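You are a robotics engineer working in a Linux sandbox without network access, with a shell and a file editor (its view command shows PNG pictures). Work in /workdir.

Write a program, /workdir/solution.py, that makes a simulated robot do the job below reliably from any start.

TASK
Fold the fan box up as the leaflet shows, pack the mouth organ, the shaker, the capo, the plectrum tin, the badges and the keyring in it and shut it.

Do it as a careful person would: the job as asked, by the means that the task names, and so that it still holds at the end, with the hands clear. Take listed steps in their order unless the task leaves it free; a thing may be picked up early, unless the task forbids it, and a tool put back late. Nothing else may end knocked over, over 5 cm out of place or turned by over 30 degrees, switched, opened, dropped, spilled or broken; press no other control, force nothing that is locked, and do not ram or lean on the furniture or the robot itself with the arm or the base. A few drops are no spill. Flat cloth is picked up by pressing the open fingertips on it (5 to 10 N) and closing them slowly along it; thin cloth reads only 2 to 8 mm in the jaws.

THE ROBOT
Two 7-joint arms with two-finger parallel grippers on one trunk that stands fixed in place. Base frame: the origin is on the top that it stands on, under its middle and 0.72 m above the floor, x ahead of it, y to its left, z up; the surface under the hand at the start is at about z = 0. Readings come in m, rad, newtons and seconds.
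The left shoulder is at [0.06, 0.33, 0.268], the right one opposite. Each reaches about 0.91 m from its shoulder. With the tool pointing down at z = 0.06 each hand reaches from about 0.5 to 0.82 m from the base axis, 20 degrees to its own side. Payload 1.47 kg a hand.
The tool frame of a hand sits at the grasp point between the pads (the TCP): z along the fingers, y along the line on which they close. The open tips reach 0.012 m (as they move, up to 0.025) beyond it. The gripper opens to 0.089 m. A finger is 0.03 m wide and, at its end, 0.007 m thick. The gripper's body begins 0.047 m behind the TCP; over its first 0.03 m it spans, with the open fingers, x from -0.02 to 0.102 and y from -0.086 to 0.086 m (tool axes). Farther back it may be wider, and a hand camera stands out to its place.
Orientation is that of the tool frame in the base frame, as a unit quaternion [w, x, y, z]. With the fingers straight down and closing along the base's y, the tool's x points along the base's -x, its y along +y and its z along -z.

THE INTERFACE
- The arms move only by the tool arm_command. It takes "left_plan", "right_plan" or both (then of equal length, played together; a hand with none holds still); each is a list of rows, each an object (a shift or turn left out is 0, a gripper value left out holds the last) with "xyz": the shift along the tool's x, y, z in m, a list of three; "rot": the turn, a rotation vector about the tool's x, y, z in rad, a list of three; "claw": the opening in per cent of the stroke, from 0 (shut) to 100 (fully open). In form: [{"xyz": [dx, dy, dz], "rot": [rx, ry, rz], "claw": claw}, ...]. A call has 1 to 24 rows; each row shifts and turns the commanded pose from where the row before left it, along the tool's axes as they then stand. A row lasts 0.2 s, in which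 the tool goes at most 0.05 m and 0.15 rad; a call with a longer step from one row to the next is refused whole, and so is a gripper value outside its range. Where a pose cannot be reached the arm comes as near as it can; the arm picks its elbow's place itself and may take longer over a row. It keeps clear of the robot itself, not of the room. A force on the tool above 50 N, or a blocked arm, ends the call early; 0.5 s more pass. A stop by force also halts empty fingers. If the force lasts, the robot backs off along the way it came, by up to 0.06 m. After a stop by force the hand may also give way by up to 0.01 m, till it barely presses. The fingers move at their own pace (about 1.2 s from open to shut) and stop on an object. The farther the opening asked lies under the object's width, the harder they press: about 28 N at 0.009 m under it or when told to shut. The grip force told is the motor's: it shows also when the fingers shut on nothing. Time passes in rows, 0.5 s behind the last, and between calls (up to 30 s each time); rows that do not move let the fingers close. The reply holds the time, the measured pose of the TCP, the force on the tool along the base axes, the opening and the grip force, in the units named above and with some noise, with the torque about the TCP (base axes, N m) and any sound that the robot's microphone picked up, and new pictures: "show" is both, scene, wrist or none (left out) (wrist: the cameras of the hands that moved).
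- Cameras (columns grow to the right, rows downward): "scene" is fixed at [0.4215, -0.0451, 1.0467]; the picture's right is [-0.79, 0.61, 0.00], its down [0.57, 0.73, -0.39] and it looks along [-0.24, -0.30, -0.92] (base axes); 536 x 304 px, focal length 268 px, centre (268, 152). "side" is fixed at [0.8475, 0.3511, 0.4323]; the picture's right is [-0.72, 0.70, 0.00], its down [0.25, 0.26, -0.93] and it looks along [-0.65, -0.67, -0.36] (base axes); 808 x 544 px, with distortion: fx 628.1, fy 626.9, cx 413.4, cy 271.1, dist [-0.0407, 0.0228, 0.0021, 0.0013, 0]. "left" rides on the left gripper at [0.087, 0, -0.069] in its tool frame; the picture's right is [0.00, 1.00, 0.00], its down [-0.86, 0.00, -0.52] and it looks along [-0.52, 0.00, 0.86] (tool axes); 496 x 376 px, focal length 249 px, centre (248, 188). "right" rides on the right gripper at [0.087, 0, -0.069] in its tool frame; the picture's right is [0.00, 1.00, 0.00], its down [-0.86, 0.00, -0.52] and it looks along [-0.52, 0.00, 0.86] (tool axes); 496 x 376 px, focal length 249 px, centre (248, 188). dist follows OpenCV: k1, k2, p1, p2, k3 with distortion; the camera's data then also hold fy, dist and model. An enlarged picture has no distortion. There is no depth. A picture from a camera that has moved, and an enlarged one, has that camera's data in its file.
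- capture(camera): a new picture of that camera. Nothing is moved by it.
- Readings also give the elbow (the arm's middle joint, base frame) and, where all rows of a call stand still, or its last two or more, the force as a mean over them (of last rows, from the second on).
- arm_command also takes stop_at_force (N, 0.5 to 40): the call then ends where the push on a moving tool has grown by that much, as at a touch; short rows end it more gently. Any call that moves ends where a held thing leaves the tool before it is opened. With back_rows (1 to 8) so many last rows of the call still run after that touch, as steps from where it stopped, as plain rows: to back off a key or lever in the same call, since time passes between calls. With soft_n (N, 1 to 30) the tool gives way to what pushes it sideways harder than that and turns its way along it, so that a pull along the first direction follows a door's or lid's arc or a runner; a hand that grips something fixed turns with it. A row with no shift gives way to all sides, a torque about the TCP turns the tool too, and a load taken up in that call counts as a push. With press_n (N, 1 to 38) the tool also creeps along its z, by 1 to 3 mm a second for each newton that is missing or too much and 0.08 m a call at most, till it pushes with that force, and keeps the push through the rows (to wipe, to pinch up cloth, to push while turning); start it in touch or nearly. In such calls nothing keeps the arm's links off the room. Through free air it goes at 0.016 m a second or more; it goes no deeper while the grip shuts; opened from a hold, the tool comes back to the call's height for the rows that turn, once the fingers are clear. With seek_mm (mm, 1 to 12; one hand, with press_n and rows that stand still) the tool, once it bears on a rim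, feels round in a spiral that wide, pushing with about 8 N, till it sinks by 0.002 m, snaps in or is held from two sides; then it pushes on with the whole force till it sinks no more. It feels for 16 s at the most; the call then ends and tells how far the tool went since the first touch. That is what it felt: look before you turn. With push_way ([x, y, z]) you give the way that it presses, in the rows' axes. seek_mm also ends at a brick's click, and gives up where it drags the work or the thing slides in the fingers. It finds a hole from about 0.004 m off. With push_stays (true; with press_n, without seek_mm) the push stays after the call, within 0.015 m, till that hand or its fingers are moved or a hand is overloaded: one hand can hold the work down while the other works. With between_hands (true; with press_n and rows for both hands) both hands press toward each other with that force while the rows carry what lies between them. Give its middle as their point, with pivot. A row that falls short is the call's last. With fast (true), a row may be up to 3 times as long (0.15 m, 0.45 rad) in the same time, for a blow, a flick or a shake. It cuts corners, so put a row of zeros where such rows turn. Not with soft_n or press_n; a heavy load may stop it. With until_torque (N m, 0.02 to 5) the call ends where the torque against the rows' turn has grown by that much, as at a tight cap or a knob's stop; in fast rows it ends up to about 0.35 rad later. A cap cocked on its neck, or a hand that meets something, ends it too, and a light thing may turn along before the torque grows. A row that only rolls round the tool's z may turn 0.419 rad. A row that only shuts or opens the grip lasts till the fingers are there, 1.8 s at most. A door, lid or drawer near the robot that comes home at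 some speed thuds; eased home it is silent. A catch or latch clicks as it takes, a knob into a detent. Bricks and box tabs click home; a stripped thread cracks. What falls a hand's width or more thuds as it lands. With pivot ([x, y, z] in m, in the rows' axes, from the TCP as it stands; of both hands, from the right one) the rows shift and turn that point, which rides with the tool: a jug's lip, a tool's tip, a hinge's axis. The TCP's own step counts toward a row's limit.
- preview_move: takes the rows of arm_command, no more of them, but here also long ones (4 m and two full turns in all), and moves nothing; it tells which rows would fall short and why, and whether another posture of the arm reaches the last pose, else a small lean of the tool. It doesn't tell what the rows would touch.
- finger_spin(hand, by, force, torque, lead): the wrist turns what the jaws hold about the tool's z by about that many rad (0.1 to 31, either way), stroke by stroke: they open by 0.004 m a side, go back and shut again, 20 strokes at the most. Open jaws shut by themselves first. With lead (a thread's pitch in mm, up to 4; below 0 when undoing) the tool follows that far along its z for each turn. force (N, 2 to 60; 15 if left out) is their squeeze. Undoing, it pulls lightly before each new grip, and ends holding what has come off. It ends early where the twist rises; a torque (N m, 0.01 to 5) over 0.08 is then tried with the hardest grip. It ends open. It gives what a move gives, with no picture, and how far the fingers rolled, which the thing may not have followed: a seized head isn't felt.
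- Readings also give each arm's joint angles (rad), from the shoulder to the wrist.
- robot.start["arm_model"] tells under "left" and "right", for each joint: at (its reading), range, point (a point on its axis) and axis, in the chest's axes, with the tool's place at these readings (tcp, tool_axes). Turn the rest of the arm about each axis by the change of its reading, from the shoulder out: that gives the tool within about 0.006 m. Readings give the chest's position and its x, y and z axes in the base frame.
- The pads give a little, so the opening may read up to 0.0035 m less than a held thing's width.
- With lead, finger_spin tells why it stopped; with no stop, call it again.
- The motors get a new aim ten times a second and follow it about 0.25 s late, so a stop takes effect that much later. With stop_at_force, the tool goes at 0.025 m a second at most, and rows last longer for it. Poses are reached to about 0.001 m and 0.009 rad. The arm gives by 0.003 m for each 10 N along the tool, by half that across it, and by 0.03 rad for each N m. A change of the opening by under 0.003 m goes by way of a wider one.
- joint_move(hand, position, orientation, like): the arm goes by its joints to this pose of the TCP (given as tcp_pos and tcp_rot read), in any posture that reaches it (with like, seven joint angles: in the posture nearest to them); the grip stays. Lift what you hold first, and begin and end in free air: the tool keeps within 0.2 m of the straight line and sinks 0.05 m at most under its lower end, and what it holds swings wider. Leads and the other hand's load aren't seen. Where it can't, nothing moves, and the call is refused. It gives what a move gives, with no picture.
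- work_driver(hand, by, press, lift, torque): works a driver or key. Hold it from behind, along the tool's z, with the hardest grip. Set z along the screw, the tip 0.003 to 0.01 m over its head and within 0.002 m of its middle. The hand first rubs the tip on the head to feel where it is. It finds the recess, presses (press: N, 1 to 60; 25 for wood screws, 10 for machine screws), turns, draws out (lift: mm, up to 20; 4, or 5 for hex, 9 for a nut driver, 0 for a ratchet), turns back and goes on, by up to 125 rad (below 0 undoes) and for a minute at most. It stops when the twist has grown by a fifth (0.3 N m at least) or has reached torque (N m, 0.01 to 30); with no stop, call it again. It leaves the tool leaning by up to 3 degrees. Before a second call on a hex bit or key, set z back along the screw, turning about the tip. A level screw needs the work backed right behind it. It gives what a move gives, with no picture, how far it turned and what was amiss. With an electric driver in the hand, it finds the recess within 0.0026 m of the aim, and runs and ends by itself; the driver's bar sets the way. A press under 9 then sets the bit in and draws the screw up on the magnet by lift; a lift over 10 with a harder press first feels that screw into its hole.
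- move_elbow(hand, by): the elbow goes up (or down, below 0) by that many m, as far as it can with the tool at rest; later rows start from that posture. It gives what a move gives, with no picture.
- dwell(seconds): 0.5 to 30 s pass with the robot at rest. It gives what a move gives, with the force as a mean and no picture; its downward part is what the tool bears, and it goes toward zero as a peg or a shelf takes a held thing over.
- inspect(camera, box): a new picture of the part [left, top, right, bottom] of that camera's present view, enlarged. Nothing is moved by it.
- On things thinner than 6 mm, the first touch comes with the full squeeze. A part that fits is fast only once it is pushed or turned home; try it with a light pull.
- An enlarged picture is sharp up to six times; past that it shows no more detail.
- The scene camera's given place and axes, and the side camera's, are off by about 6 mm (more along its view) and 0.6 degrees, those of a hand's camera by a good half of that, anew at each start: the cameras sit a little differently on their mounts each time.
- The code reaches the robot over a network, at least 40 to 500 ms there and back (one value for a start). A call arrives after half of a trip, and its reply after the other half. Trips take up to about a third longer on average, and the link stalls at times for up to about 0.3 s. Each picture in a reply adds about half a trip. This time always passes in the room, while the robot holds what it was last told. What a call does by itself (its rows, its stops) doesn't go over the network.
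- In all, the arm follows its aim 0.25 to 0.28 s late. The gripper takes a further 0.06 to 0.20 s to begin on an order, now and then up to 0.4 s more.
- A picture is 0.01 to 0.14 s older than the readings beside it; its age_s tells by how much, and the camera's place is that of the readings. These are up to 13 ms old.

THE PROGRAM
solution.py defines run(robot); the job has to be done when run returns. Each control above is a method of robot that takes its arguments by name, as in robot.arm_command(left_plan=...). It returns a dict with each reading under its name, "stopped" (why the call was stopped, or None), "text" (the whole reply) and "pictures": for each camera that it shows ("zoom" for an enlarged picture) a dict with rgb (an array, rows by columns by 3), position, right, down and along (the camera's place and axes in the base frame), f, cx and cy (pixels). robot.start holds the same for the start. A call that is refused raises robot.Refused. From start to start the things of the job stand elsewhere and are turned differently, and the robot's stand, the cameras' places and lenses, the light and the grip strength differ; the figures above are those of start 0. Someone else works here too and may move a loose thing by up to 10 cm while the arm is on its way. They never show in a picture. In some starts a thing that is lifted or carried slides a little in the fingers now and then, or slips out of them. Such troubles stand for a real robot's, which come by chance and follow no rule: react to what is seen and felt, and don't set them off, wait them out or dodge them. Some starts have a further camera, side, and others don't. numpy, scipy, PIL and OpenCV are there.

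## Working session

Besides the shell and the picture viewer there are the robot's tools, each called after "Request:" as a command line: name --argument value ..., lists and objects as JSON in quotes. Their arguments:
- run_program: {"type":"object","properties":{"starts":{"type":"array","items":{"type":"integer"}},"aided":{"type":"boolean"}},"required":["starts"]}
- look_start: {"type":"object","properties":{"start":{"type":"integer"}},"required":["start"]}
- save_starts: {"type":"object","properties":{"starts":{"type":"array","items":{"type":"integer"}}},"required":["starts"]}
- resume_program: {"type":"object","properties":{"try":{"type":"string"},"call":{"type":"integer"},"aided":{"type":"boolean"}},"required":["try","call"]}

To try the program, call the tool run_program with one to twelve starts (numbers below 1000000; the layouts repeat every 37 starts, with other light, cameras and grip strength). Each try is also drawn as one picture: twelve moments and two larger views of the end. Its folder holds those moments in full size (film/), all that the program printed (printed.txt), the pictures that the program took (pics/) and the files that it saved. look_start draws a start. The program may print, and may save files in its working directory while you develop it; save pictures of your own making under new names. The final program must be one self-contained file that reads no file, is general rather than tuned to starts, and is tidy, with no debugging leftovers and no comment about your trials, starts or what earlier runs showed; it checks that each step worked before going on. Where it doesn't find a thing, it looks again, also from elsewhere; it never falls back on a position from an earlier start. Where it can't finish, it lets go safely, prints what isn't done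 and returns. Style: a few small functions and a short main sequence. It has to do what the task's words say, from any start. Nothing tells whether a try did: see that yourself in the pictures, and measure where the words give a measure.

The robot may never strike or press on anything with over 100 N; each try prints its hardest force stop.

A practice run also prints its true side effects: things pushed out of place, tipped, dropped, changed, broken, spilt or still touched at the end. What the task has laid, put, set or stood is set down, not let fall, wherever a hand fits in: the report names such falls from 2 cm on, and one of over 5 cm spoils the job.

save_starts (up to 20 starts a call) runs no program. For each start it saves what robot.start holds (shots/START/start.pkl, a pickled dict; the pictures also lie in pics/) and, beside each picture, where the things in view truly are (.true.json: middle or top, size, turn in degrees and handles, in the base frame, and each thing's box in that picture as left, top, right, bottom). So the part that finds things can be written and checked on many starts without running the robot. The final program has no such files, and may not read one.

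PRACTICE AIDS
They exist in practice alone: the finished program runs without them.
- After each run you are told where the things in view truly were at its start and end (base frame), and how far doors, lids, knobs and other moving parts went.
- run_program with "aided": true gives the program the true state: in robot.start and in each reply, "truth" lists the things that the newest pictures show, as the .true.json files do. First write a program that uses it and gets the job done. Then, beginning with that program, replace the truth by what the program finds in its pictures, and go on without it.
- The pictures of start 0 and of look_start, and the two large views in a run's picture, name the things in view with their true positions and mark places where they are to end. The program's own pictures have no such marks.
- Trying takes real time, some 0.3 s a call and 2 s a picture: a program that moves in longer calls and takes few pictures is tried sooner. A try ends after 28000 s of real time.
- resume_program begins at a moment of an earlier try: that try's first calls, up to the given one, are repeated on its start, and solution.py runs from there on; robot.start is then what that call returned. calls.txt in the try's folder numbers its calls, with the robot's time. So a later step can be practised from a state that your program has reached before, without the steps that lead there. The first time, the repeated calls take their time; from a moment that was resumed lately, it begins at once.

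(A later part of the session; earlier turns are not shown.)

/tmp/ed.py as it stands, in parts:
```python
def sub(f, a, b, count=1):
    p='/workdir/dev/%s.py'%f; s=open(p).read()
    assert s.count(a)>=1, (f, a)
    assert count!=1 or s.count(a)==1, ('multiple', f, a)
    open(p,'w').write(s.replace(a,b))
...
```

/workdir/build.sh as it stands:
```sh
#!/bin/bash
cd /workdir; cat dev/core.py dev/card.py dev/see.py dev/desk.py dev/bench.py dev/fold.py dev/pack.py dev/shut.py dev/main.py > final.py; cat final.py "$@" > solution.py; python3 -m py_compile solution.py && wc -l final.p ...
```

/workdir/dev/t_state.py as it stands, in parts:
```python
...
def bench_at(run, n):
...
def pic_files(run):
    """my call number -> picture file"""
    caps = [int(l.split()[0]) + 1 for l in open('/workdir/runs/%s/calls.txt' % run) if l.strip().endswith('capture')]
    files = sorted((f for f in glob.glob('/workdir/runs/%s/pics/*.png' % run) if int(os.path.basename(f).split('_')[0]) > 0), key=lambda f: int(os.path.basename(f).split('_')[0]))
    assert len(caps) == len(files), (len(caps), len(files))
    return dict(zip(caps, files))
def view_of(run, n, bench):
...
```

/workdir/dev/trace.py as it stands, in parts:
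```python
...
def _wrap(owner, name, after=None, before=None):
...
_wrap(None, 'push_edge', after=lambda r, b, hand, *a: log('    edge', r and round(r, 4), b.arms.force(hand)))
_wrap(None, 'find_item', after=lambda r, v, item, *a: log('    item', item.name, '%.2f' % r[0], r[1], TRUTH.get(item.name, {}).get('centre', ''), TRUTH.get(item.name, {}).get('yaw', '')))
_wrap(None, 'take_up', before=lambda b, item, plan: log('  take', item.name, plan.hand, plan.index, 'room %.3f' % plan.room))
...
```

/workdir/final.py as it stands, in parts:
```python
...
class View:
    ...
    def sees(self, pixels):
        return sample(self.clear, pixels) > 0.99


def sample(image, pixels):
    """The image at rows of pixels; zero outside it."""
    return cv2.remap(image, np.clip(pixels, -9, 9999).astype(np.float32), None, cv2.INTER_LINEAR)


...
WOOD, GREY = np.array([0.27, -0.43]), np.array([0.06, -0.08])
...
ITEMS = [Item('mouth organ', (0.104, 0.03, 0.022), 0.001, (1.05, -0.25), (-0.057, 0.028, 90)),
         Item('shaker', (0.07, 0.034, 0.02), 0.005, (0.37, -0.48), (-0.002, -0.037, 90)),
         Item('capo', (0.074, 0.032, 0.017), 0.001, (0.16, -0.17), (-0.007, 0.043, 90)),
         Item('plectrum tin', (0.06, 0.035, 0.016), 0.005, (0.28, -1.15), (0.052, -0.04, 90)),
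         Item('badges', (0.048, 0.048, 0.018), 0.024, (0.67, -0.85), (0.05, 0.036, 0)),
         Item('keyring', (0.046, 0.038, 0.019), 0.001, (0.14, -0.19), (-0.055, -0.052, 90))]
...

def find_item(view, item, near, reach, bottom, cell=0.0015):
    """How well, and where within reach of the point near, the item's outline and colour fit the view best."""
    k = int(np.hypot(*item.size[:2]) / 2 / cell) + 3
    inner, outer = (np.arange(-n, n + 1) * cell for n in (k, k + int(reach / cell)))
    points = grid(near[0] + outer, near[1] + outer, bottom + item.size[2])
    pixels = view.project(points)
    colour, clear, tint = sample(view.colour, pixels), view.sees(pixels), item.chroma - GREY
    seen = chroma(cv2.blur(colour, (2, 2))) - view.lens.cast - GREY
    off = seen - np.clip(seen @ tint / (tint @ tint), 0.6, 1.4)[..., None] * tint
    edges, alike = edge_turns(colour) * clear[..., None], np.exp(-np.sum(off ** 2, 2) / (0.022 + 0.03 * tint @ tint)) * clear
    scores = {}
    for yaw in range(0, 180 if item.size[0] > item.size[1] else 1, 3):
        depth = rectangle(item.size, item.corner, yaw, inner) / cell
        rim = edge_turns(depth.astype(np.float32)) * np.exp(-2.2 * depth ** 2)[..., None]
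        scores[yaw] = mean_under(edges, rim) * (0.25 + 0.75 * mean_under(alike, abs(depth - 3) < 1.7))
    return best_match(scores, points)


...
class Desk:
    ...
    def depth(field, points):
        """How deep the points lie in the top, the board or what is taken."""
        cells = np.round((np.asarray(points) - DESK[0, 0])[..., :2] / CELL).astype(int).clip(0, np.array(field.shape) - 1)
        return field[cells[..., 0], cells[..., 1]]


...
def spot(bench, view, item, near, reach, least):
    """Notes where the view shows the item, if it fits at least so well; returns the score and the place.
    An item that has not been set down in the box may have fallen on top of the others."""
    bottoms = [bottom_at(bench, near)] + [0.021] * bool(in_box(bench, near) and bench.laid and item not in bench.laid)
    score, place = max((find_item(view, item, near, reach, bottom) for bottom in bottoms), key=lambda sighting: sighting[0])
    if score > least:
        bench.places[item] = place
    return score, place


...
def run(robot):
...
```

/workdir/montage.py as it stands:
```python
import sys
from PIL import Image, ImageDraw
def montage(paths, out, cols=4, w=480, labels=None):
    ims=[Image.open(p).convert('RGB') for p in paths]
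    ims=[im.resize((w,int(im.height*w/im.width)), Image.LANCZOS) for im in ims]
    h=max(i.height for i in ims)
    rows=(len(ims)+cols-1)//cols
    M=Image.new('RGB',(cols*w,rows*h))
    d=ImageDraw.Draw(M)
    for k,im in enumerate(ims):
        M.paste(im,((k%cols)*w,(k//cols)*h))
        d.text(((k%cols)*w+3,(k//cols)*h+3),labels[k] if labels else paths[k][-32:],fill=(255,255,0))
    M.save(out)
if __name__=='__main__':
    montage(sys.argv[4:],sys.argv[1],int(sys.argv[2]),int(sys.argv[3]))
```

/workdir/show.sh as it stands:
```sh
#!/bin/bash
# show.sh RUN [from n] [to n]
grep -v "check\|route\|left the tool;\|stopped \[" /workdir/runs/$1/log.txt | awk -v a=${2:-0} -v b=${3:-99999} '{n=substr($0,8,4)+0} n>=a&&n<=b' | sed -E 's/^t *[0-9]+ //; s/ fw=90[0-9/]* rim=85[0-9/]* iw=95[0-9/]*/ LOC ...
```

```bash
cd /workdir && grep -H TROUBLE runs/068_start*/log.txt | cut -c1-220; for r in runs/068_start*; do echo $r $(cat $r/printed.txt | head -3); done; grep -H "short\|stopped" runs/068_start*/log.txt | cut -c1-200 | head -60
```

```text
runs/068_start19/log.txt:t1645 n740 TROUBLE the left hand was stopped (stopped in row 23 (left hand): the held thing left the tool; the commanded pose is now the measured one)
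runs/068_start4/log.txt:t1770 n739 TROUBLE the fingers missed the capo
runs/068_start7/log.txt:t1283 n645 TROUBLE the fingers missed the shaker
runs/068_start7/log.txt:t1332 n667 TROUBLE an item has slipped from the left hand
runs/068_start13 t1508 n769 END real 1605
runs/068_start19 t1826 n819 END real 1981
runs/068_start3 t1711 n790 END real 1796
runs/068_start4 t2318 n922 END real 2454
runs/068_start7 t1666 n819 END real 1931
runs/068_start8 t1540 n810 END real 1717
runs/068_start13/log.txt:t 681 n342       stopped ['right_plan'] stopped in row 3 (right hand): the held thing left the tool; the commanded pose is now the measured one
runs/068_start13/log.txt:t1190 n616       stopped ['right_plan'] stopped in row 3 (right hand): the force on the tool changed by as much as was asked; the commanded pose now lies on the row's line, as
runs/068_start13/log.txt:t1235 n635       stopped ['left_plan'] stopped in row 3 (left hand): the force on the tool changed by as much as was asked; the commanded pose now lies on the row's line, as f
runs/068_start13/log.txt:t1291 n663       stopped ['left_plan'] stopped in row 3 (left hand): the force on the tool changed by as much as was asked; the commanded pose now lies on the row's line, as f
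runs/068_start13/log.txt:t1326 n680       stopped ['right_plan'] stopped in row 3 (right hand): the force on the tool changed by as much as was asked; the commanded pose now lies on the row's line, as
runs/068_start13/log.txt:t1359 n697       stopped ['right_plan'] stopped in row 3 (right hand): the force on the tool changed by as much as was asked; the commanded pose now lies on the row's line, as
runs/068_start13/log.txt:t1397 n716       stopped ['left_plan'] stopped in row 3 (left hand): the force on the tool changed by as much as was asked; the commanded pose now lies on the row's line, as f
runs/068_start19/log.txt:t 821 n372       stopped ['left_plan'] stopped in row 4 (left hand): the held thing left the tool; the commanded pose is now the measured one
runs/068_start19/log.txt:t 827 n376       stopped ['left_plan'] stopped in row 3 (left hand): the held thing left the tool; the commanded pose is now the measured one
runs/068_start19/log.txt:t 831 n379       stopped ['left_plan'] stopped in row 3 (left hand): the held thing left the tool; the commanded pose is now the measured one
runs/068_start19/log.txt:t1429 n653       stopped ['left_plan'] stopped in row 3 (left hand): the force on the tool changed by as much as was asked; the commanded pose now lies on the row's line, as f
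runs/068_start19/log.txt:t1522 n689       stopped ['left_plan'] stopped in row 3 (left hand): the force on the tool changed by as much as was asked; the commanded pose now lies on the row's line, as f
runs/068_start19/log.txt:t1568 n707       stopped ['left_plan'] stopped in row 3 (left hand): the force on the tool changed by as much as was asked; the commanded pose now lies on the row's line, as f
runs/068_start19/log.txt:t1614 n725       stopped ['left_plan'] stopped in row 3 (left hand): the force on the tool changed by as much as was asked; the commanded pose now lies on the row's line, as f
runs/068_start19/log.txt:t1645 n740       stopped ['left_plan'] stopped in row 23 (left hand): the held thing left the tool; the commanded pose is now the measured one
runs/068_start19/log.txt:t1645 n740 TROUBLE the left hand was stopped (stopped in row 23 (left hand): the held thing left the tool; the commanded pose is now the measured one)
runs/068_start19/log.txt:t1697 n762       stopped ['left_plan'] stopped in row 3 (left hand): the force on the tool changed by as much as was asked; the commanded pose now lies on the row's line, as f
runs/068_start3/log.txt:t 830 n377       stopped ['right_plan'] stopped in row 3 (right hand): the held thing left the tool; the commanded pose is now the measured one
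runs/068_start3/log.txt:t 833 n379       stopped ['right_plan'] stopped in row 1 (right hand): the held thing left the tool; the commanded pose is now the measured one
runs/068_start3/log.txt:t1361 n636       stopped ['right_plan'] stopped in row 3 (right hand): the force on the tool changed by as much as was asked; the commanded pose now lies on the row's line, as 
runs/068_start3/log.txt:t1398 n653       stopped ['right_plan'] stopped in row 3 (right hand): the force on the tool changed by as much as was asked; the commanded pose now lies on the row's line, as 
runs/068_start3/log.txt:t1462 n681       stopped ['left_plan'] stopped in row 3 (left hand): the force on the tool changed by as much as was asked; the commanded pose now lies on the row's line, as fa
runs/068_start3/log.txt:t1504 n699       stopped ['left_plan'] stopped in row 3 (left hand): the force on the tool changed by as much as was asked; the commanded pose now lies on the row's line, as fa
runs/068_start3/log.txt:t1552 n718       stopped ['left_plan'] stopped in row 3 (left hand): the force on the tool changed by as much as was asked; the commanded pose now lies on the row's line, as fa
runs/068_start3/log.txt:t1593 n737       stopped ['left_plan'] stopped in row 3 (left hand): the force on the tool changed by as much as was asked; the commanded pose now lies on the row's line, as fa
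runs/068_start4/log.txt:t 980 n400       stopped ['left_plan'] stopped in row 3 (left hand): the held thing left the tool; the commanded pose is now the measured one
runs/068_start4/log.txt:t 984 n403       stopped ['left_plan'] stopped in row 3 (left hand): the held thing left the tool; the commanded pose is now the measured one
runs/068_start4/log.txt:t 988 n406       stopped ['left_plan'] stopped in row 3 (left hand): the held thing left the tool; the commanded pose is now the measured one
runs/068_start4/log.txt:t 992 n409       stopped ['left_plan'] stopped in row 3 (left hand): the held thing left the tool; the commanded pose is now the measured one
runs/068_start4/log.txt:t 995 n411       stopped ['left_plan'] stopped in row 1 (left hand): the held thing left the tool; the commanded pose is now the measured one
runs/068_start4/log.txt:t1000 n414       stopped ['left_plan'] stopped in row 3 (left hand): the held thing left the tool; the commanded pose is now the measured one
runs/068_start4/log.txt:t1001 n415       stopped ['right_plan'] stopped in row 3 (left hand): the held thing left the tool; the commanded pose is now the measured one
runs/068_start4/log.txt:t1003 n416       stopped ['right_plan'] stopped in row 4 (left hand): the held thing left the tool; the commanded pose is now the measured one
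runs/068_start4/log.txt:t1639 n689       stopped ['left_plan'] stopped in row 3 (left hand): the force on the tool changed by as much as was asked; the commanded pose now lies on the row's line, as fa
runs/068_start4/log.txt:t1686 n707       stopped ['left_plan'] stopped in row 3 (left hand): the force on the tool changed by as much as was asked; the commanded pose now lies on the row's line, as fa
runs/068_start4/log.txt:t1883 n776       stopped ['left_plan'] stopped in row 3 (left hand): the force on the tool changed by as much as was asked; the commanded pose now lies on the row's line, as fa
runs/068_start4/log.txt:t1930 n794       stopped ['left_plan'] stopped in row 3 (left hand): the force on the tool changed by as much as was asked; the commanded pose now lies on the row's line, as fa
runs/068_start4/log.txt:t2062 n832       stopped ['left_plan'] stopped in row 3 (left hand): the force on the tool changed by as much as was asked; the commanded pose now lies on the row's line, as fa
runs/068_start4/log.txt:t2192 n869       stopped ['left_plan'] stopped in row 3 (left hand): the force on the tool changed by as much as was asked; the commanded pose now lies on the row's line, as fa
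runs/068_start7/log.txt:t 631 n331       stopped ['right_plan'] stopped in row 3 (right hand): the held thing left the tool; the commanded pose is now the measured one
runs/068_start7/log.txt:t 633 n333       stopped ['right_plan'] stopped in row 1 (right hand): the held thing left the tool; the commanded pose is now the measured one
runs/068_start7/log.txt:t1244 n627       stopped ['right_plan'] stopped in row 3 (right hand): the force on the tool changed by as much as was asked; the commanded pose now lies on the row's line, as 
runs/068_start7/log.txt:t1279 n642       stopped ['left_plan'] stopped in row 1 (left hand): the force on the tool changed by as much as was asked; the commanded pose now lies on the row's line, as fa
runs/068_start7/log.txt:t1322 n662       stopped ['left_plan'] stopped in row 1 (left hand): the force on the tool changed by as much as was asked; the commanded pose now lies on the row's line, as fa
runs/068_start7/log.txt:t1332 n667       stopped ['left_plan'] stopped in row 3 (left hand): the force on the tool changed by as much as was asked; the commanded pose now lies on the row's line, as fa
runs/068_start7/log.txt:t1395 n690       stopped ['right_plan'] stopped in row 3 (right hand): the force on the tool changed by as much as was asked; the commanded pose now lies on the row's line, as 
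runs/068_start7/log.txt:t1439 n708       stopped ['left_plan'] stopped in row 3 (left hand): the force on the tool changed by as much as was asked; the commanded pose now lies on the row's line, as fa
runs/068_start7/log.txt:t1479 n726       stopped ['left_plan'] stopped in row 3 (left hand): the force on the tool changed by as much as was asked; the commanded pose now lies on the row's line, as fa
runs/068_start7/log.txt:t1512 n743       stopped ['right_plan'] stopped in row 3 (right hand): the force on the tool changed by as much as was asked; the commanded pose now lies on the row's line, as 
runs/068_start7/log.txt:t1546 n760       stopped ['right_plan'] stopped in row 3 (right hand): the force on the tool changed by as much as was asked; the commanded pose now lies on the row's line, as 
runs/068_start8/log.txt:t 694 n358       stopped ['right_plan'] stopped in row 4 (right hand): the held thing left the tool; the commanded pose is now the measured one
runs/068_start8/log.txt:t 698 n362       stopped ['right_plan'] stopped in row 3 (right hand): the held thing left the tool; the commanded pose is now the measured one
runs/068_start8/log.txt:t1240 n663       stopped ['right_plan'] stopped in row 3 (right hand): the force on the tool changed by as much as was asked; the commanded pose now lies on the row's line, as 
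runs/068_start8/log.txt:t1274 n680       stopped ['right_plan'] stopped in row 3 (right hand): the force on the tool changed by as much as was asked; the commanded pose now lies on the row's line, as 
runs/068_start8/log.txt:t1376 n725       stopped ['right_plan'] stopped in row 3 (right hand): the force on the tool changed by as much as was asked; the commanded pose now lies on the row's line, as 
runs/068_start8/log.txt:t1420 n750       stopped ['left_plan'] stopped in row 3 (left hand): the force on the tool changed by as much as was asked; the commanded pose now lies on the row's line, as fa
```

View /workdir/runs/068_start19/film.png

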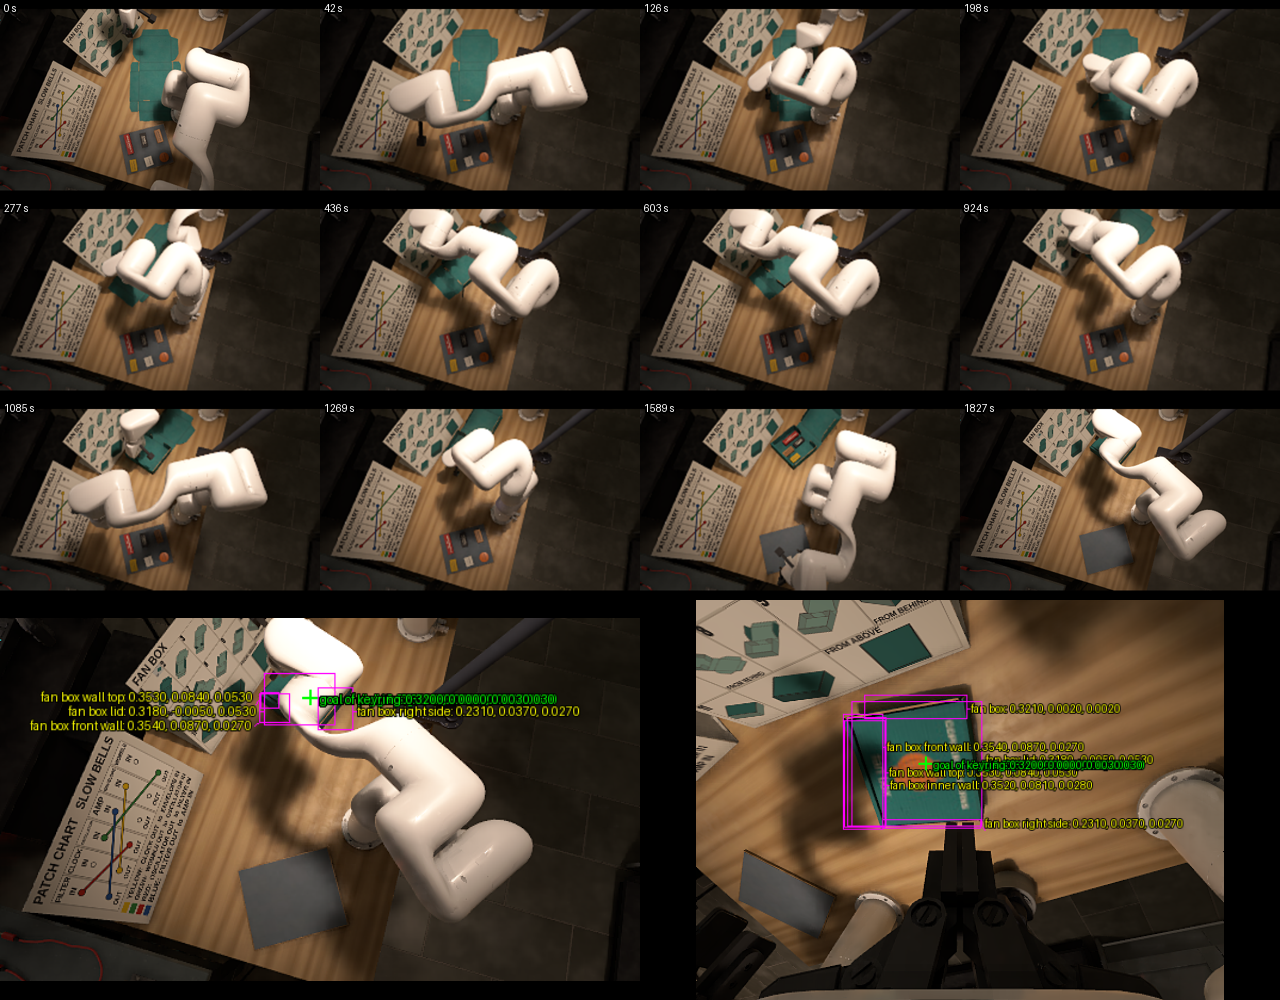

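```bash
cd /workdir && cat pk.sh; echo; ./pk.sh 068_start7 628 695 | cut -c1-190 | head -70; echo ------; ./pk.sh 068_start4 708 780 | cut -c1-190 | head -50
```

```text
#!/bin/bash
# pk.sh RUN a b : packing log, item scores under .4 left out
./show.sh $1 $2 $3 | grep -vE "item [a-z ]+ -?0\.[0-3]" | sed -E 's/ LOCK//; s/ (rbe|lbe|rw|lw|flap)=[0-9/]*//g; s/ item / /; s/, /,/g' | cut -c1-110

n630 box (0.360,0.119,-77.6) a0.84 err [ 0.5 -0.4] 0.4 bw=15/22 lid=21
n630 mouth organ 0.85 (0.375,0.182,12.0) [0.375,0.182,0.014] -168.0
n630 STAGE ['shaker']
n633 shaker 0.83 (0.263,-0.171,75.0) [0.263,-0.171,0.018] 74.0
n633 capo 0.70 (0.338,-0.197,69.0) [0.338,-0.197,0.017] 69.0
n633 plectrum tin 0.89 (0.449,-0.119,69.0) [0.45,-0.118,0.016] 68.0
n633 badges 0.72 (0.298,-0.066,0.0) [0.298,-0.067,0.017] 71.0
n633 keyring 0.93 (0.374,-0.092,75.0) [0.374,-0.092,0.018] 75.0
n633 take shaker l 0 room 0.057
n639 shaker 0.82 (0.263,-0.168,75.0) [0.263,-0.171,0.018] 74.0
n645 TROUBLE the fingers missed the shaker
n651 box (0.360,0.119,-77.7) a0.87 err [ 0.3 -0.3] 0.3 bw=18 lid=20/14
n653 shaker 0.83 (0.290,-0.180,69.0) [0.289,-0.181,0.018] 68.0
n653 capo 0.68 (0.338,-0.197,69.0) [0.339,-0.197,0.017] 69.0
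n653 plectrum tin 0.87 (0.449,-0.119,69.0) [0.45,-0.118,0.016] 68.0
n653 badges 0.71 (0.298,-0.066,0.0) [0.298,-0.067,0.017] 71.0
n653 keyring 0.94 (0.374,-0.092,75.0) [0.374,-0.092,0.018] 75.0
n653 take shaker l 0 room 0.057
n659 shaker 0.80 (0.289,-0.180,69.0) [0.289,-0.181,0.018] 68.0
n666 over 0.85
n667 TROUBLE an has slipped from the l hand
n674 box (0.360,0.119,-77.7) a0.88 err [ 0.4 -0.3] 0.3 bw=17 lid=21/14
n678 mouth organ 0.86 (0.374,0.183,12.0) [0.375,0.182,0.014] -168.0
n678 shaker 0.89 (0.324,0.111,12.0) [0.324,0.11,0.013] 13.0
n678 shaker 0.64 (0.324,0.111,12.0) [0.324,0.11,0.013] 13.0
n678 badges 0.77 (0.296,-0.068,0.0) [0.298,-0.067,0.017] 71.0
n678 badges 0.68 (0.299,-0.056,0.0) [0.298,-0.067,0.017] 71.0
n678 keyring 0.43 (0.521,-0.077,0.0) [0.374,-0.092,0.018] 75.0
n678 keyring 0.51 (0.509,-0.063,0.0) [0.374,-0.092,0.018] 75.0
n678 take shaker r 36 room 0.096
n683 shaker 0.73 (0.323,0.110,12.0) [0.324,0.11,0.013] 13.0
n683 shaker 0.51 (0.314,0.108,9.0) [0.324,0.11,0.013] 13.0
n689 over 0.86
n690 set down True 0.001
n693 box (0.360,0.120,-77.7) a0.89 err [0.4 0.4] 0.3 bw=17 lid=21
n693 mouth organ 0.89 (0.375,0.183,12.0) [0.375,0.182,0.014] -168.0
n693 shaker 0.75 (0.323,0.113,12.0) [0.324,0.113,0.013] 12.0
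n693 STAGE ['capo']
------
n710 box (0.300,0.002,175.2) a0.88 err [1.1 1.9] 0.2 bw=27 lid=15
n710 shaker 0.84 (0.308,0.038,84.0) [0.307,0.038,0.013] -95.0
n710 mouth organ 0.82 (0.353,-0.034,84.0) [0.352,-0.035,0.014] 85.0
n710 STAGE ['capo']
n713 capo 0.62 (0.021,0.754,0.0) [0.089,0.531,0.017] 38.0
n713 plectrum tin 0.88 (0.224,0.541,36.0) [0.225,0.54,0.016] 37.0
n713 badges 0.81 (0.122,0.664,0.0) [0.122,0.663,0.017] 40.0
n713 keyring 0.91 (0.174,0.602,45.0) [0.173,0.601,0.018] 44.0
n716 capo 0.59 (0.021,0.754,0.0) [0.089,0.531,0.017] 38.0
n719 capo 0.40 (0.309,0.041,84.0) [0.089,0.531,0.017] 38.0
n725 capo 0.60 (0.021,0.754,0.0) [0.089,0.531,0.017] 38.0
n728 capo 0.65 (0.088,0.530,36.0) [0.089,0.531,0.017] 38.0
n728 take capo l 157 room 0.023
n734 capo 0.56 (0.090,0.530,39.0) [0.089,0.531,0.017] 38.0
n739 TROUBLE the fingers missed the capo
n745 box (0.299,0.002,174.9) a0.95 err [0.7 1. ] -0.1 bw=27 lid=14/10
n748 shaker 0.47 (0.129,0.485,48.0) [0.307,0.038,0.013] -95.0
n748 capo 0.57 (0.132,0.485,45.0) [0.131,0.485,0.017] 47.0
n748 plectrum tin 0.84 (0.224,0.541,36.0) [0.225,0.54,0.016] 37.0
n748 badges 0.83 (0.122,0.664,0.0) [0.122,0.663,0.017] 40.0
n748 keyring 0.90 (0.174,0.602,45.0) [0.173,0.601,0.018] 44.0
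n751 shaker 0.47 (0.129,0.485,48.0) [0.307,0.038,0.013] -95.0
n751 capo 0.55 (0.002,0.754,0.0) [0.131,0.485,0.017] 47.0
n753 mouth organ 0.84 (0.352,-0.034,84.0) [0.352,-0.035,0.014] 85.0
n753 shaker 0.89 (0.307,0.038,84.0) [0.307,0.038,0.013] -95.0
n756 capo 0.43 (0.120,0.483,48.0) [0.131,0.485,0.017] 47.0
n759 capo 0.59 (0.024,0.754,0.0) [0.131,0.485,0.017] 47.0
n762 capo 0.64 (0.130,0.484,48.0) [0.131,0.485,0.017] 47.0
n762 take capo l 97 room 0.016
n768 capo 0.69 (0.133,0.485,45.0) [0.131,0.485,0.017] 47.0
n775 over 0.83
n776 set down True 0.001
n779 box (0.300,0.002,174.8) a0.87 err [1. 1.7] -0.2 bw=27/30 lid=14
n779 shaker 0.61 (0.308,0.039,84.0) [0.307,0.038,0.013] -95.0
n779 mouth organ 0.82 (0.354,-0.033,87.0) [0.353,-0.035,0.014] 86.0
n779 capo 0.72 (0.304,-0.042,84.0) [0.303,-0.043,0.012] 85.0
n779 STAGE ['plectrum tin']
```

```bash
cd /workdir && grep -E "^n(63[89]|64[0-6]|65[89]|66[0-9]) " runs/068_start7/moves.txt | cut -c1-200; echo; grep -E "^n(73[3-9]|740) " runs/068_start4/moves.txt | cut -c1-200
```

```text
n638 t1274 arm_c ['l3'] l p[ 0.2634 -0.1715  0.1498] F[ 0.5  0.6 -0.2] o0.0882 | r p[ 0.3304 -0.4802  0.3597] F[0.3 0.  0.1] o0.0887
n640 t1276 arm_c ['l1'] l p[ 0.2634 -0.1714  0.1502] F[ 0.28 -0.07  0.02] o0.0525 | r p[ 0.3304 -0.4802  0.3597] F[ 0.2  -0.05  0.04] o0.0887
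n641 t1277 arm_c ['l3'] l p[ 0.2636 -0.1692  0.0666] F[0.  0.1 0.4] o0.0525 | r p[ 0.3304 -0.4802  0.3597] F[-0.2  0.1  0.4] o0.0887
n642 t1279 arm_c ['l1'] l p[ 0.2639 -0.1691  0.0505] F[-0.7 -0.4  0.9] o0.0525 | r p[ 0.3304 -0.4802  0.3597] F[-0.4 -0.1  0.2] o0.0887
n643 t1280 arm_c ['l1'] l p[ 0.2633 -0.1686  0.0516] F[-0.6 -0.8  0.5] o0.0525 | r p[ 0.3304 -0.4802  0.3597] F[-0.2  0.8 -0.5] o0.0887
n644 t1282 arm_c ['l1'] l p[ 0.2635 -0.1688  0.0523] F[0.3  0.02 1.16] o0.0000 | r p[ 0.3304 -0.4802  0.3597] F[-0.08  0.12  0.08] o0.0887
n645 t1283 arm_c ['l1'] l p[ 0.2635 -0.1683  0.0519] F[-0.3  -0.32  0.67] o0.0523 | r p[ 0.3304 -0.4802  0.3597] F[-0.01 -0.24 -0.1 ] o0.0887
n646 t1285 arm_c ['l5'] l p[ 0.2619 -0.1667  0.2287] F[ 0.7 -0.8  0.1] o0.0523 | r p[ 0.3304 -0.4802  0.3597] F[-0.5  0.   0.2] o0.0887
n658 t1316 arm_c ['l3'] l p[ 0.2907 -0.1803  0.1499] F[0.4 0.6 0.5] o0.0887 | r p[ 0.3302 -0.4796  0.3598] F[-0.1  0.2  0.3] o0.0887
n660 t1318 arm_c ['l1'] l p[ 0.2907 -0.1802  0.1501] F[0.07 0.04 0.09] o0.0519 | r p[ 0.3302 -0.4796  0.3598] F[ 0.05  0.03 -0.01] o0.0887
n661 t1320 arm_c ['l3'] l p[ 0.2884 -0.1803  0.0664] F[ 0.4 -0.4 -0.1] o0.0519 | r p[ 0.3302 -0.4796  0.3598] F[-0.4  0.4  0.4] o0.0887
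n662 t1322 arm_c ['l1'] l p[ 0.289  -0.1805  0.0397] F[-0.5 -0.2  1.2] o0.0519 | r p[ 0.3302 -0.4796  0.3598] F[ 0.4 -0.1  0.7] o0.0887
n663 t1323 arm_c ['l1'] l p[ 0.2888 -0.1802  0.0419] F[ 0.7  0.1 -0.4] o0.0519 | r p[ 0.3302 -0.4796  0.3598] F[ 0.4 -0.1 -0.2] o0.0887
n664 t1324 arm_c ['l1'] l p[ 0.2889 -0.1802  0.0418] F[ 0.01 -0.3   0.05] o0.0342 | r p[ 0.3302 -0.4796  0.3598] F[-0.27  0.08 -0.01] o0.0887
n665 t1328 arm_c ['l19'] l p[0.3233 0.1132 0.1054] F[ 1.  -0.6  1. ] o0.0342 | r p[ 0.3302 -0.4796  0.3598] F[-0.9 -0.5 -0.5] o0.0887
n667 t1332 arm_c ['l3'] l p[0.3234 0.1132 0.0476] F[ 0.4 -0.1  0. ] o0.0000 | r p[ 0.3302 -0.4796  0.3598] F[ 0.1 -0.1 -0.9] o0.0887
n668 t1333 arm_c ['l1'] l p[0.3237 0.1133 0.0485] F[-0.13 -0.08 -0.07] o0.0401 | r p[ 0.3302 -0.4796  0.3598] F[ 0.02 -0.01  0.07] o0.0887
n669 t1335 arm_c ['l5'] l p[0.323  0.1136 0.2363] F[-1.5  0.9  0.9] o0.0401 | r p[ 0.3302 -0.4795  0.3598] F[-0.5 -0.2  0.5] o0.0887

n733 t1760 arm_c ['l4'] l p[0.1262 0.5598 0.1505] F[ 0.5  0.2 -0.6] o0.0890 | r p[ 0.3302 -0.4804  0.3603] F[-1.4 -0.2 -0.1] o0.0887
n735 t1762 arm_c ['l1'] l p[0.1263 0.5596 0.1506] F[-0.22 -0.03  0.08] o0.0499 | r p[ 0.3302 -0.4804  0.3603] F[ 0.04 -0.03  0.08] o0.0887
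n736 t1764 arm_c ['l3'] l p[0.1133 0.5504 0.0683] F[-0.2  0.2  0.7] o0.0499 | r p[ 0.3302 -0.4804  0.3603] F[ 0.3  0.1 -0.2] o0.0887
n737 t1766 arm_c ['l2'] l p[0.1081 0.5469 0.0392] F[0.  0.  0.2] o0.0499 | r p[ 0.3302 -0.4804  0.3603] F[1.  0.8 0. ] o0.0887
n738 t1768 arm_c ['l1'] l p[0.1081 0.5466 0.0388] F[ 0.17  0.24 -0.04] o0.0000 | r p[ 0.3302 -0.4804  0.3603] F[-0.03 -0.02  0.06] o0.0887
n739 t1770 arm_c ['l1'] l p[0.1081 0.5466 0.0388] F[ 0.13 -0.08 -0.1 ] o0.0503 | r p[ 0.3302 -0.4804  0.3603] F[ 0.02  0.04 -0.09] o0.0887
n740 t1772 arm_c ['l6'] l p[0.1439 0.5752 0.2513] F[ 0.1 -0.2  0.9] o0.0503 | r p[ 0.3302 -0.4804  0.3603] F[ 0.  -0.3 -0.1] o0.0887
```

```bash
cd /workdir && cat dev/t_state.py && python3 - <<'E'
import sys; sys.path.insert(0,'dev')
exec(open('dev/t_state.py').read().split("if __name__")[0])
pf = pic_files('068_start4')
for n in (713,725,728,748): print(n, pf.get(n))
import subprocess
subprocess.run(['python3','montage.py','/tmp/m.png','2','620']+[str(pf[n]) for n in (713,725,728,748)])
E
```

```text
import pickle, glob, types, sys, time, os
exec(open('/workdir/dev/t_seq.py').read().split("if __name__")[0])
def bench_at(run, n):
    start = int(run.split('start')[1])
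    st = pickle.load(open('/workdir/shots/%d/start.pkl' % start, 'rb'))
    fs = sorted(glob.glob('/workdir/runs/%s/*_state.pkl' % run))
    desk = pickle.load(open(fs[0], 'rb'))['desk']
    s = pickle.load(open([f for f in fs if int(os.path.basename(f)[:4]) <= n][-1], 'rb'))
    bench = Bench(types.SimpleNamespace(start=st)); bench.desk = Desk.__new__(Desk); bench.desk.__dict__.update(desk)
    bench.know(Box(*s['box'])); bench.truth = s['truth']; bench.state = s
    return bench
def draw(bench, name, frames=()):
    d = bench.desk; im = np.zeros(d.top.shape + (3,), np.uint8); im[d.top > 0] = (120, 90, 50); im[d.taken > 0] = (90, 90, 160)
    im = cv2.resize(im, None, fx=3, fy=3, interpolation=cv2.INTER_NEAREST)
    def px(p): return tuple(int(v) for v in ((np.asarray(p) - DESK[0, 0])[[1, 0]] / CELL * 3))
    for p in bench.box.points(): cv2.circle(im, px(p), 1, (0, 200, 200), -1)
    for f in frames:
        for p in bench.box.at(f).points()[::2]: cv2.circle(im, px(p), 1, (255, 255, 0), -1)
    for a in bench.planner.arms.values(): cv2.circle(im, px(a.foot), 36, (255, 255, 255), 1)
    cv2.imwrite(name, im[::-1, ::-1, ::-1])
def pic_files(run):
    """my call number -> picture file"""
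    caps = [int(l.split()[0]) + 1 for l in open('/workdir/runs/%s/calls.txt' % run) if l.strip().endswith('capture')]
    files = sorted((f for f in glob.glob('/workdir/runs/%s/pics/*.png' % run) if int(os.path.basename(f).split('_')[0]) > 0), key=lambda f: int(os.path.basename(f).split('_')[0]))
    assert len(caps) == len(files), (len(caps), len(files))
    return dict(zip(caps, files))
def view_of(run, n, bench):
    import re
    f = pic_files(run)[n]; hand = f.split('_')[-1][:-4]; j = json.load(open(f[:-4] + '.json'))
    pic = {k: np.array(v) if isinstance(v, list) else v for k, v in j.items()}; pic['rgb'] = cv2.imread(f)[..., ::-1].copy()
    line = [l for l in open('/workdir/runs/%s/moves.txt' % run) if int(l.split()[0][1:]) <= n][-1]
    o = float(re.findall(r' o(-?[0-9.]+)', line)[hand == 'right'])
    C = np.array([[0, 1, 0], [-0.857, 0, -0.515], [-0.515, 0, 0.857]]); R = np.array([pic['right'], pic['down'], pic['along']]).T @ C
    p = pic['position'] - R @ LENS; local = HAND[:, :3].copy(); local[:4, 1] += o * np.array([0.5, -0.5, 0.37, -0.37])
    balls = np.vstack([MAST, np.c_[p + local @ R.T, HAND[:, 3]]] + [a.column(0.07) for a in bench.planner.arms.values()])
    return View(pic, Lens(*bench.state['lenses'][hand]), balls)Traceback (most recent call last):
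  File "<stdin>", line 2, in <module>
  File "<string>", line 2
    exec(open('/workdir/dev/t_seq.py').read().split("
                                                    ^
SyntaxError: unterminated string literal (detected at line 2)
```

```bash
cd /workdir && python3 - <<'E'
exec(open('dev/t_state.py').read())
pf = pic_files('068_start4')
for n in (713,725,728,748): print(n, pf.get(n))
import subprocess
subprocess.run(['python3','montage.py','/tmp/m.png','2','620']+[str(pf[n]) for n in (713,725,728,748)])
E
```

```text
713 None
725 None
728 None
748 NoneTraceback (most recent call last):
  File "<stdin>", line 5, in <module>
KeyError: 713
```

View /tmp/m.png

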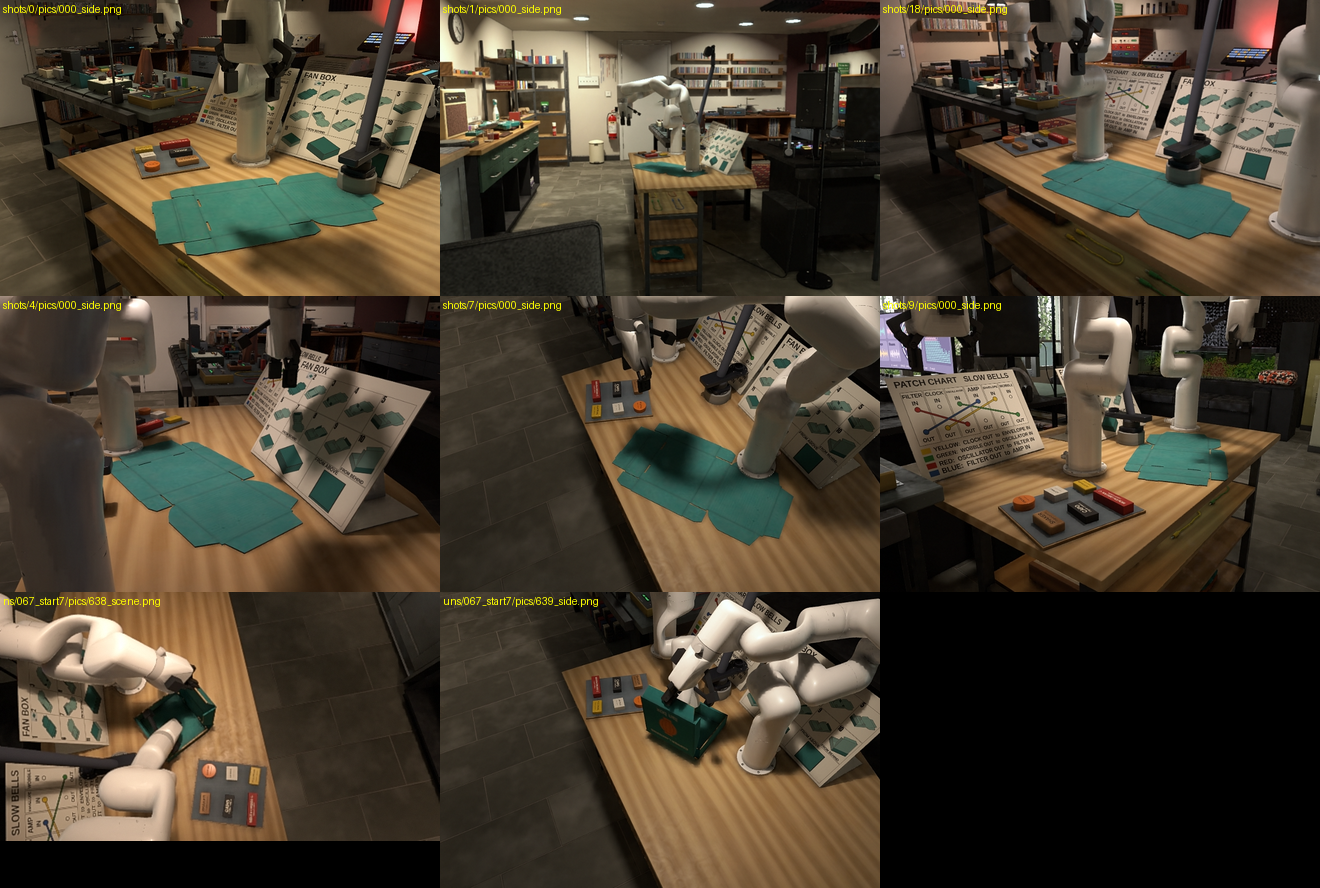

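```bash
cd /workdir && grep -n capture runs/068_start4/calls.txt | sed -n '/^7[0-6]/p' | head -30; python3 - <<'E'
exec(open('dev/t_state.py').read())
pf = pic_files('068_start4')
print([k for k in pf if 700<k<770])
E
```

```text
706:706 1681.9 s capture
710:710 1690.2 s capture
713:713 1696.0 s capture
716:716 1703.3 s capture
719:719 1711.6 s capture
722:722 1723.8 s capture
725:725 1734.7 s capture
728:728 1744.8 s capture
734:734 1759.9 s capture
744:744 1782.8 s capture
745:745 1783.3 s capture
748:748 1789.4 s capture
751:751 1799.0 s capture
753:753 1808.7 s capture
756:756 1824.5 s capture
759:759 1835.0 s capture
762:762 1845.0 s capture
768:768 1862.8 s capture
[707, 711, 714, 717, 720, 723, 726, 729, 735, 745, 746, 749, 752, 754, 757, 760, 763, 769]
```

```bash
cd /workdir && sed -i 's/caps = \[int(l.split()\[0\]) + 1 for/caps = [int(l.split()[0]) for/' dev/t_state.py && python3 - <<'E'
exec(open('dev/t_state.py').read())
pf = pic_files('068_start4')
import subprocess
subprocess.run(['python3','montage.py','/tmp/m.png','2','620']+[str(pf[n]) for n in (713,725,728,748)])
E
```

```text
(no output)
```

View /tmp/m.png

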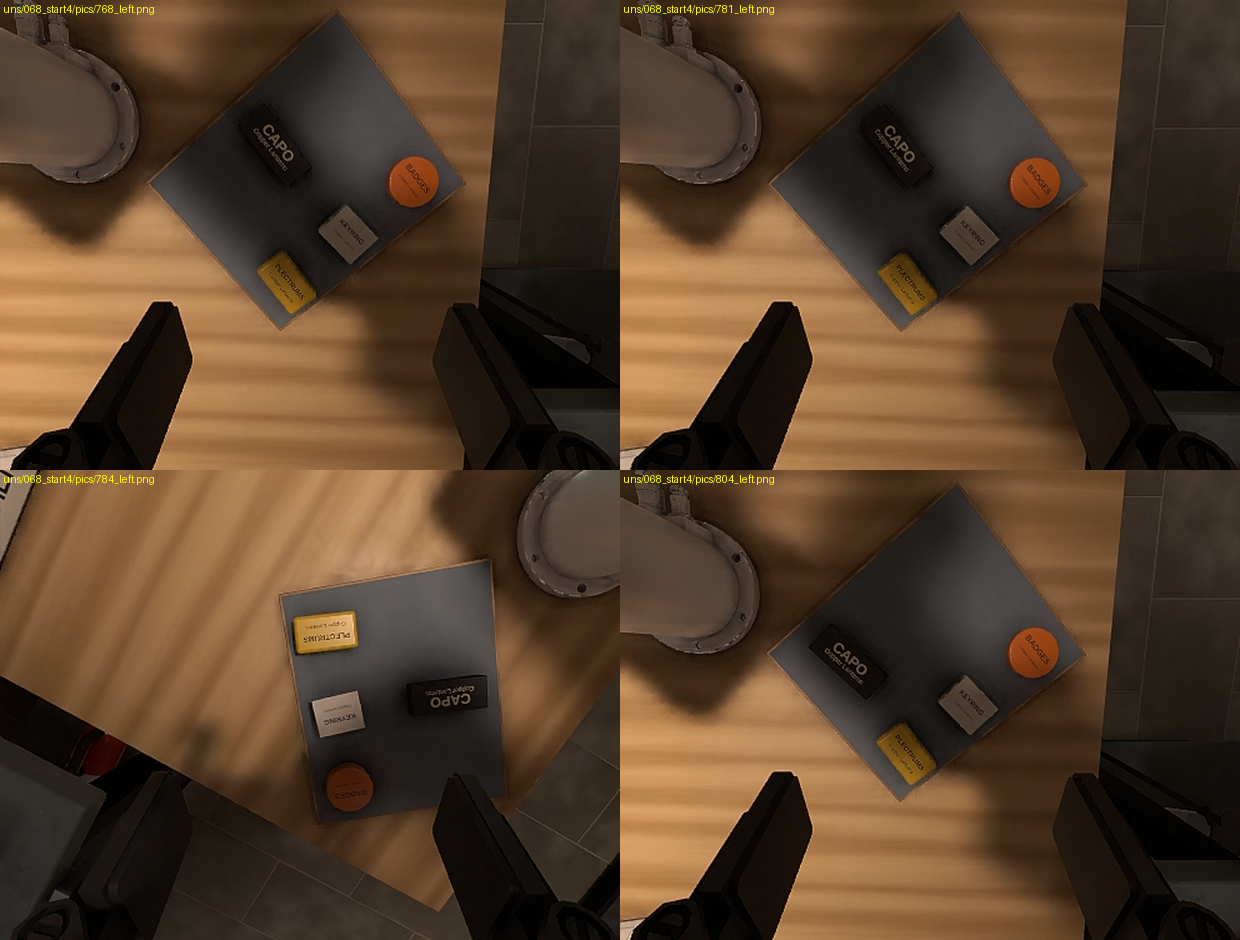

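```bash
cd /workdir && cat /tmp/ed.py 2>/dev/null; python3 - <<'E'
exec(open('/tmp/ed.py').read())
sub('desk', "def find_item(view, item, near, reach, bottom, cell=0.0015):", "def find_item(view, desk, item, near, reach, bottom, cell=0.0015):")
sub('desk', """    colour, clear, tint = sample(view.colour, pixels), view.sees(pixels), item.chroma - GREY
""", """    colour, tint = sample(view.colour, pixels), item.chroma - GREY
    clear = view.sees(pixels) & (desk.depth(np.maximum(desk.top, desk.board), points) > -0.01)
""")
sub('pack', "find_item(view, item, near, reach, bottom)", "find_item(view, bench.desk, item, near, reach, bottom)")
sub('trace', "_wrap(None, 'find_item', after=lambda r, v, item, *a:", "_wrap(None, 'find_item', after=lambda r, v, d, item, *a:")
E
./build.sh dev/trace.py && python3 - <<'E'
exec(open('/workdir/dev/t_state.py').read())
run='068_start4'
for n in (713,716,725,728,748,751,759):
    b = bench_at(run, n); v = view_of(run, n, b)
    print(n, [(it.name, round(float(s),2), p.c[:2].round(3)) for it in ITEMS[2:4] for s,p in [find_item(v, b.desk, it, b.desk.middle_of_board, 0.2, 0.008)]])
E
```

```text
def sub(f, a, b, count=1):
    p='/workdir/dev/%s.py'%f; s=open(p).read()
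    assert s.count(a)>=1, (f, a)
    assert count!=1 or s.count(a)==1, ('multiple', f, a)
    open(p,'w').write(s.replace(a,b))
def between(f, a, z, b):
    p='/workdir/dev/%s.py'%f; s=open(p).read()
    i=s.index(a); j=s.index(z,i) if z else len(s)
    open(p,'w').write(s[:i]+b+s[j:])
1695 final.py
713 [('capo', 0.52, array([0.088, 0.532])), ('plectrum tin', 0.88, array([0.224, 0.541]))]
716 [('capo', 0.54, array([0.089, 0.532])), ('plectrum tin', 0.84, array([0.224, 0.541]))]
725 [('capo', 0.58, array([0.088, 0.532])), ('plectrum tin', 0.85, array([0.224, 0.541]))]
728 [('capo', 0.63, array([0.089, 0.531])), ('plectrum tin', 0.8, array([0.224, 0.54 ]))]
748 [('capo', 0.57, array([0.133, 0.486])), ('plectrum tin', 0.84, array([0.224, 0.541]))]
751 [('capo', 0.51, array([0.133, 0.486])), ('plectrum tin', 0.86, array([0.224, 0.541]))]
759 [('capo', 0.49, array([0.133, 0.486])), ('plectrum tin', 0.87, array([0.224, 0.541]))]
```

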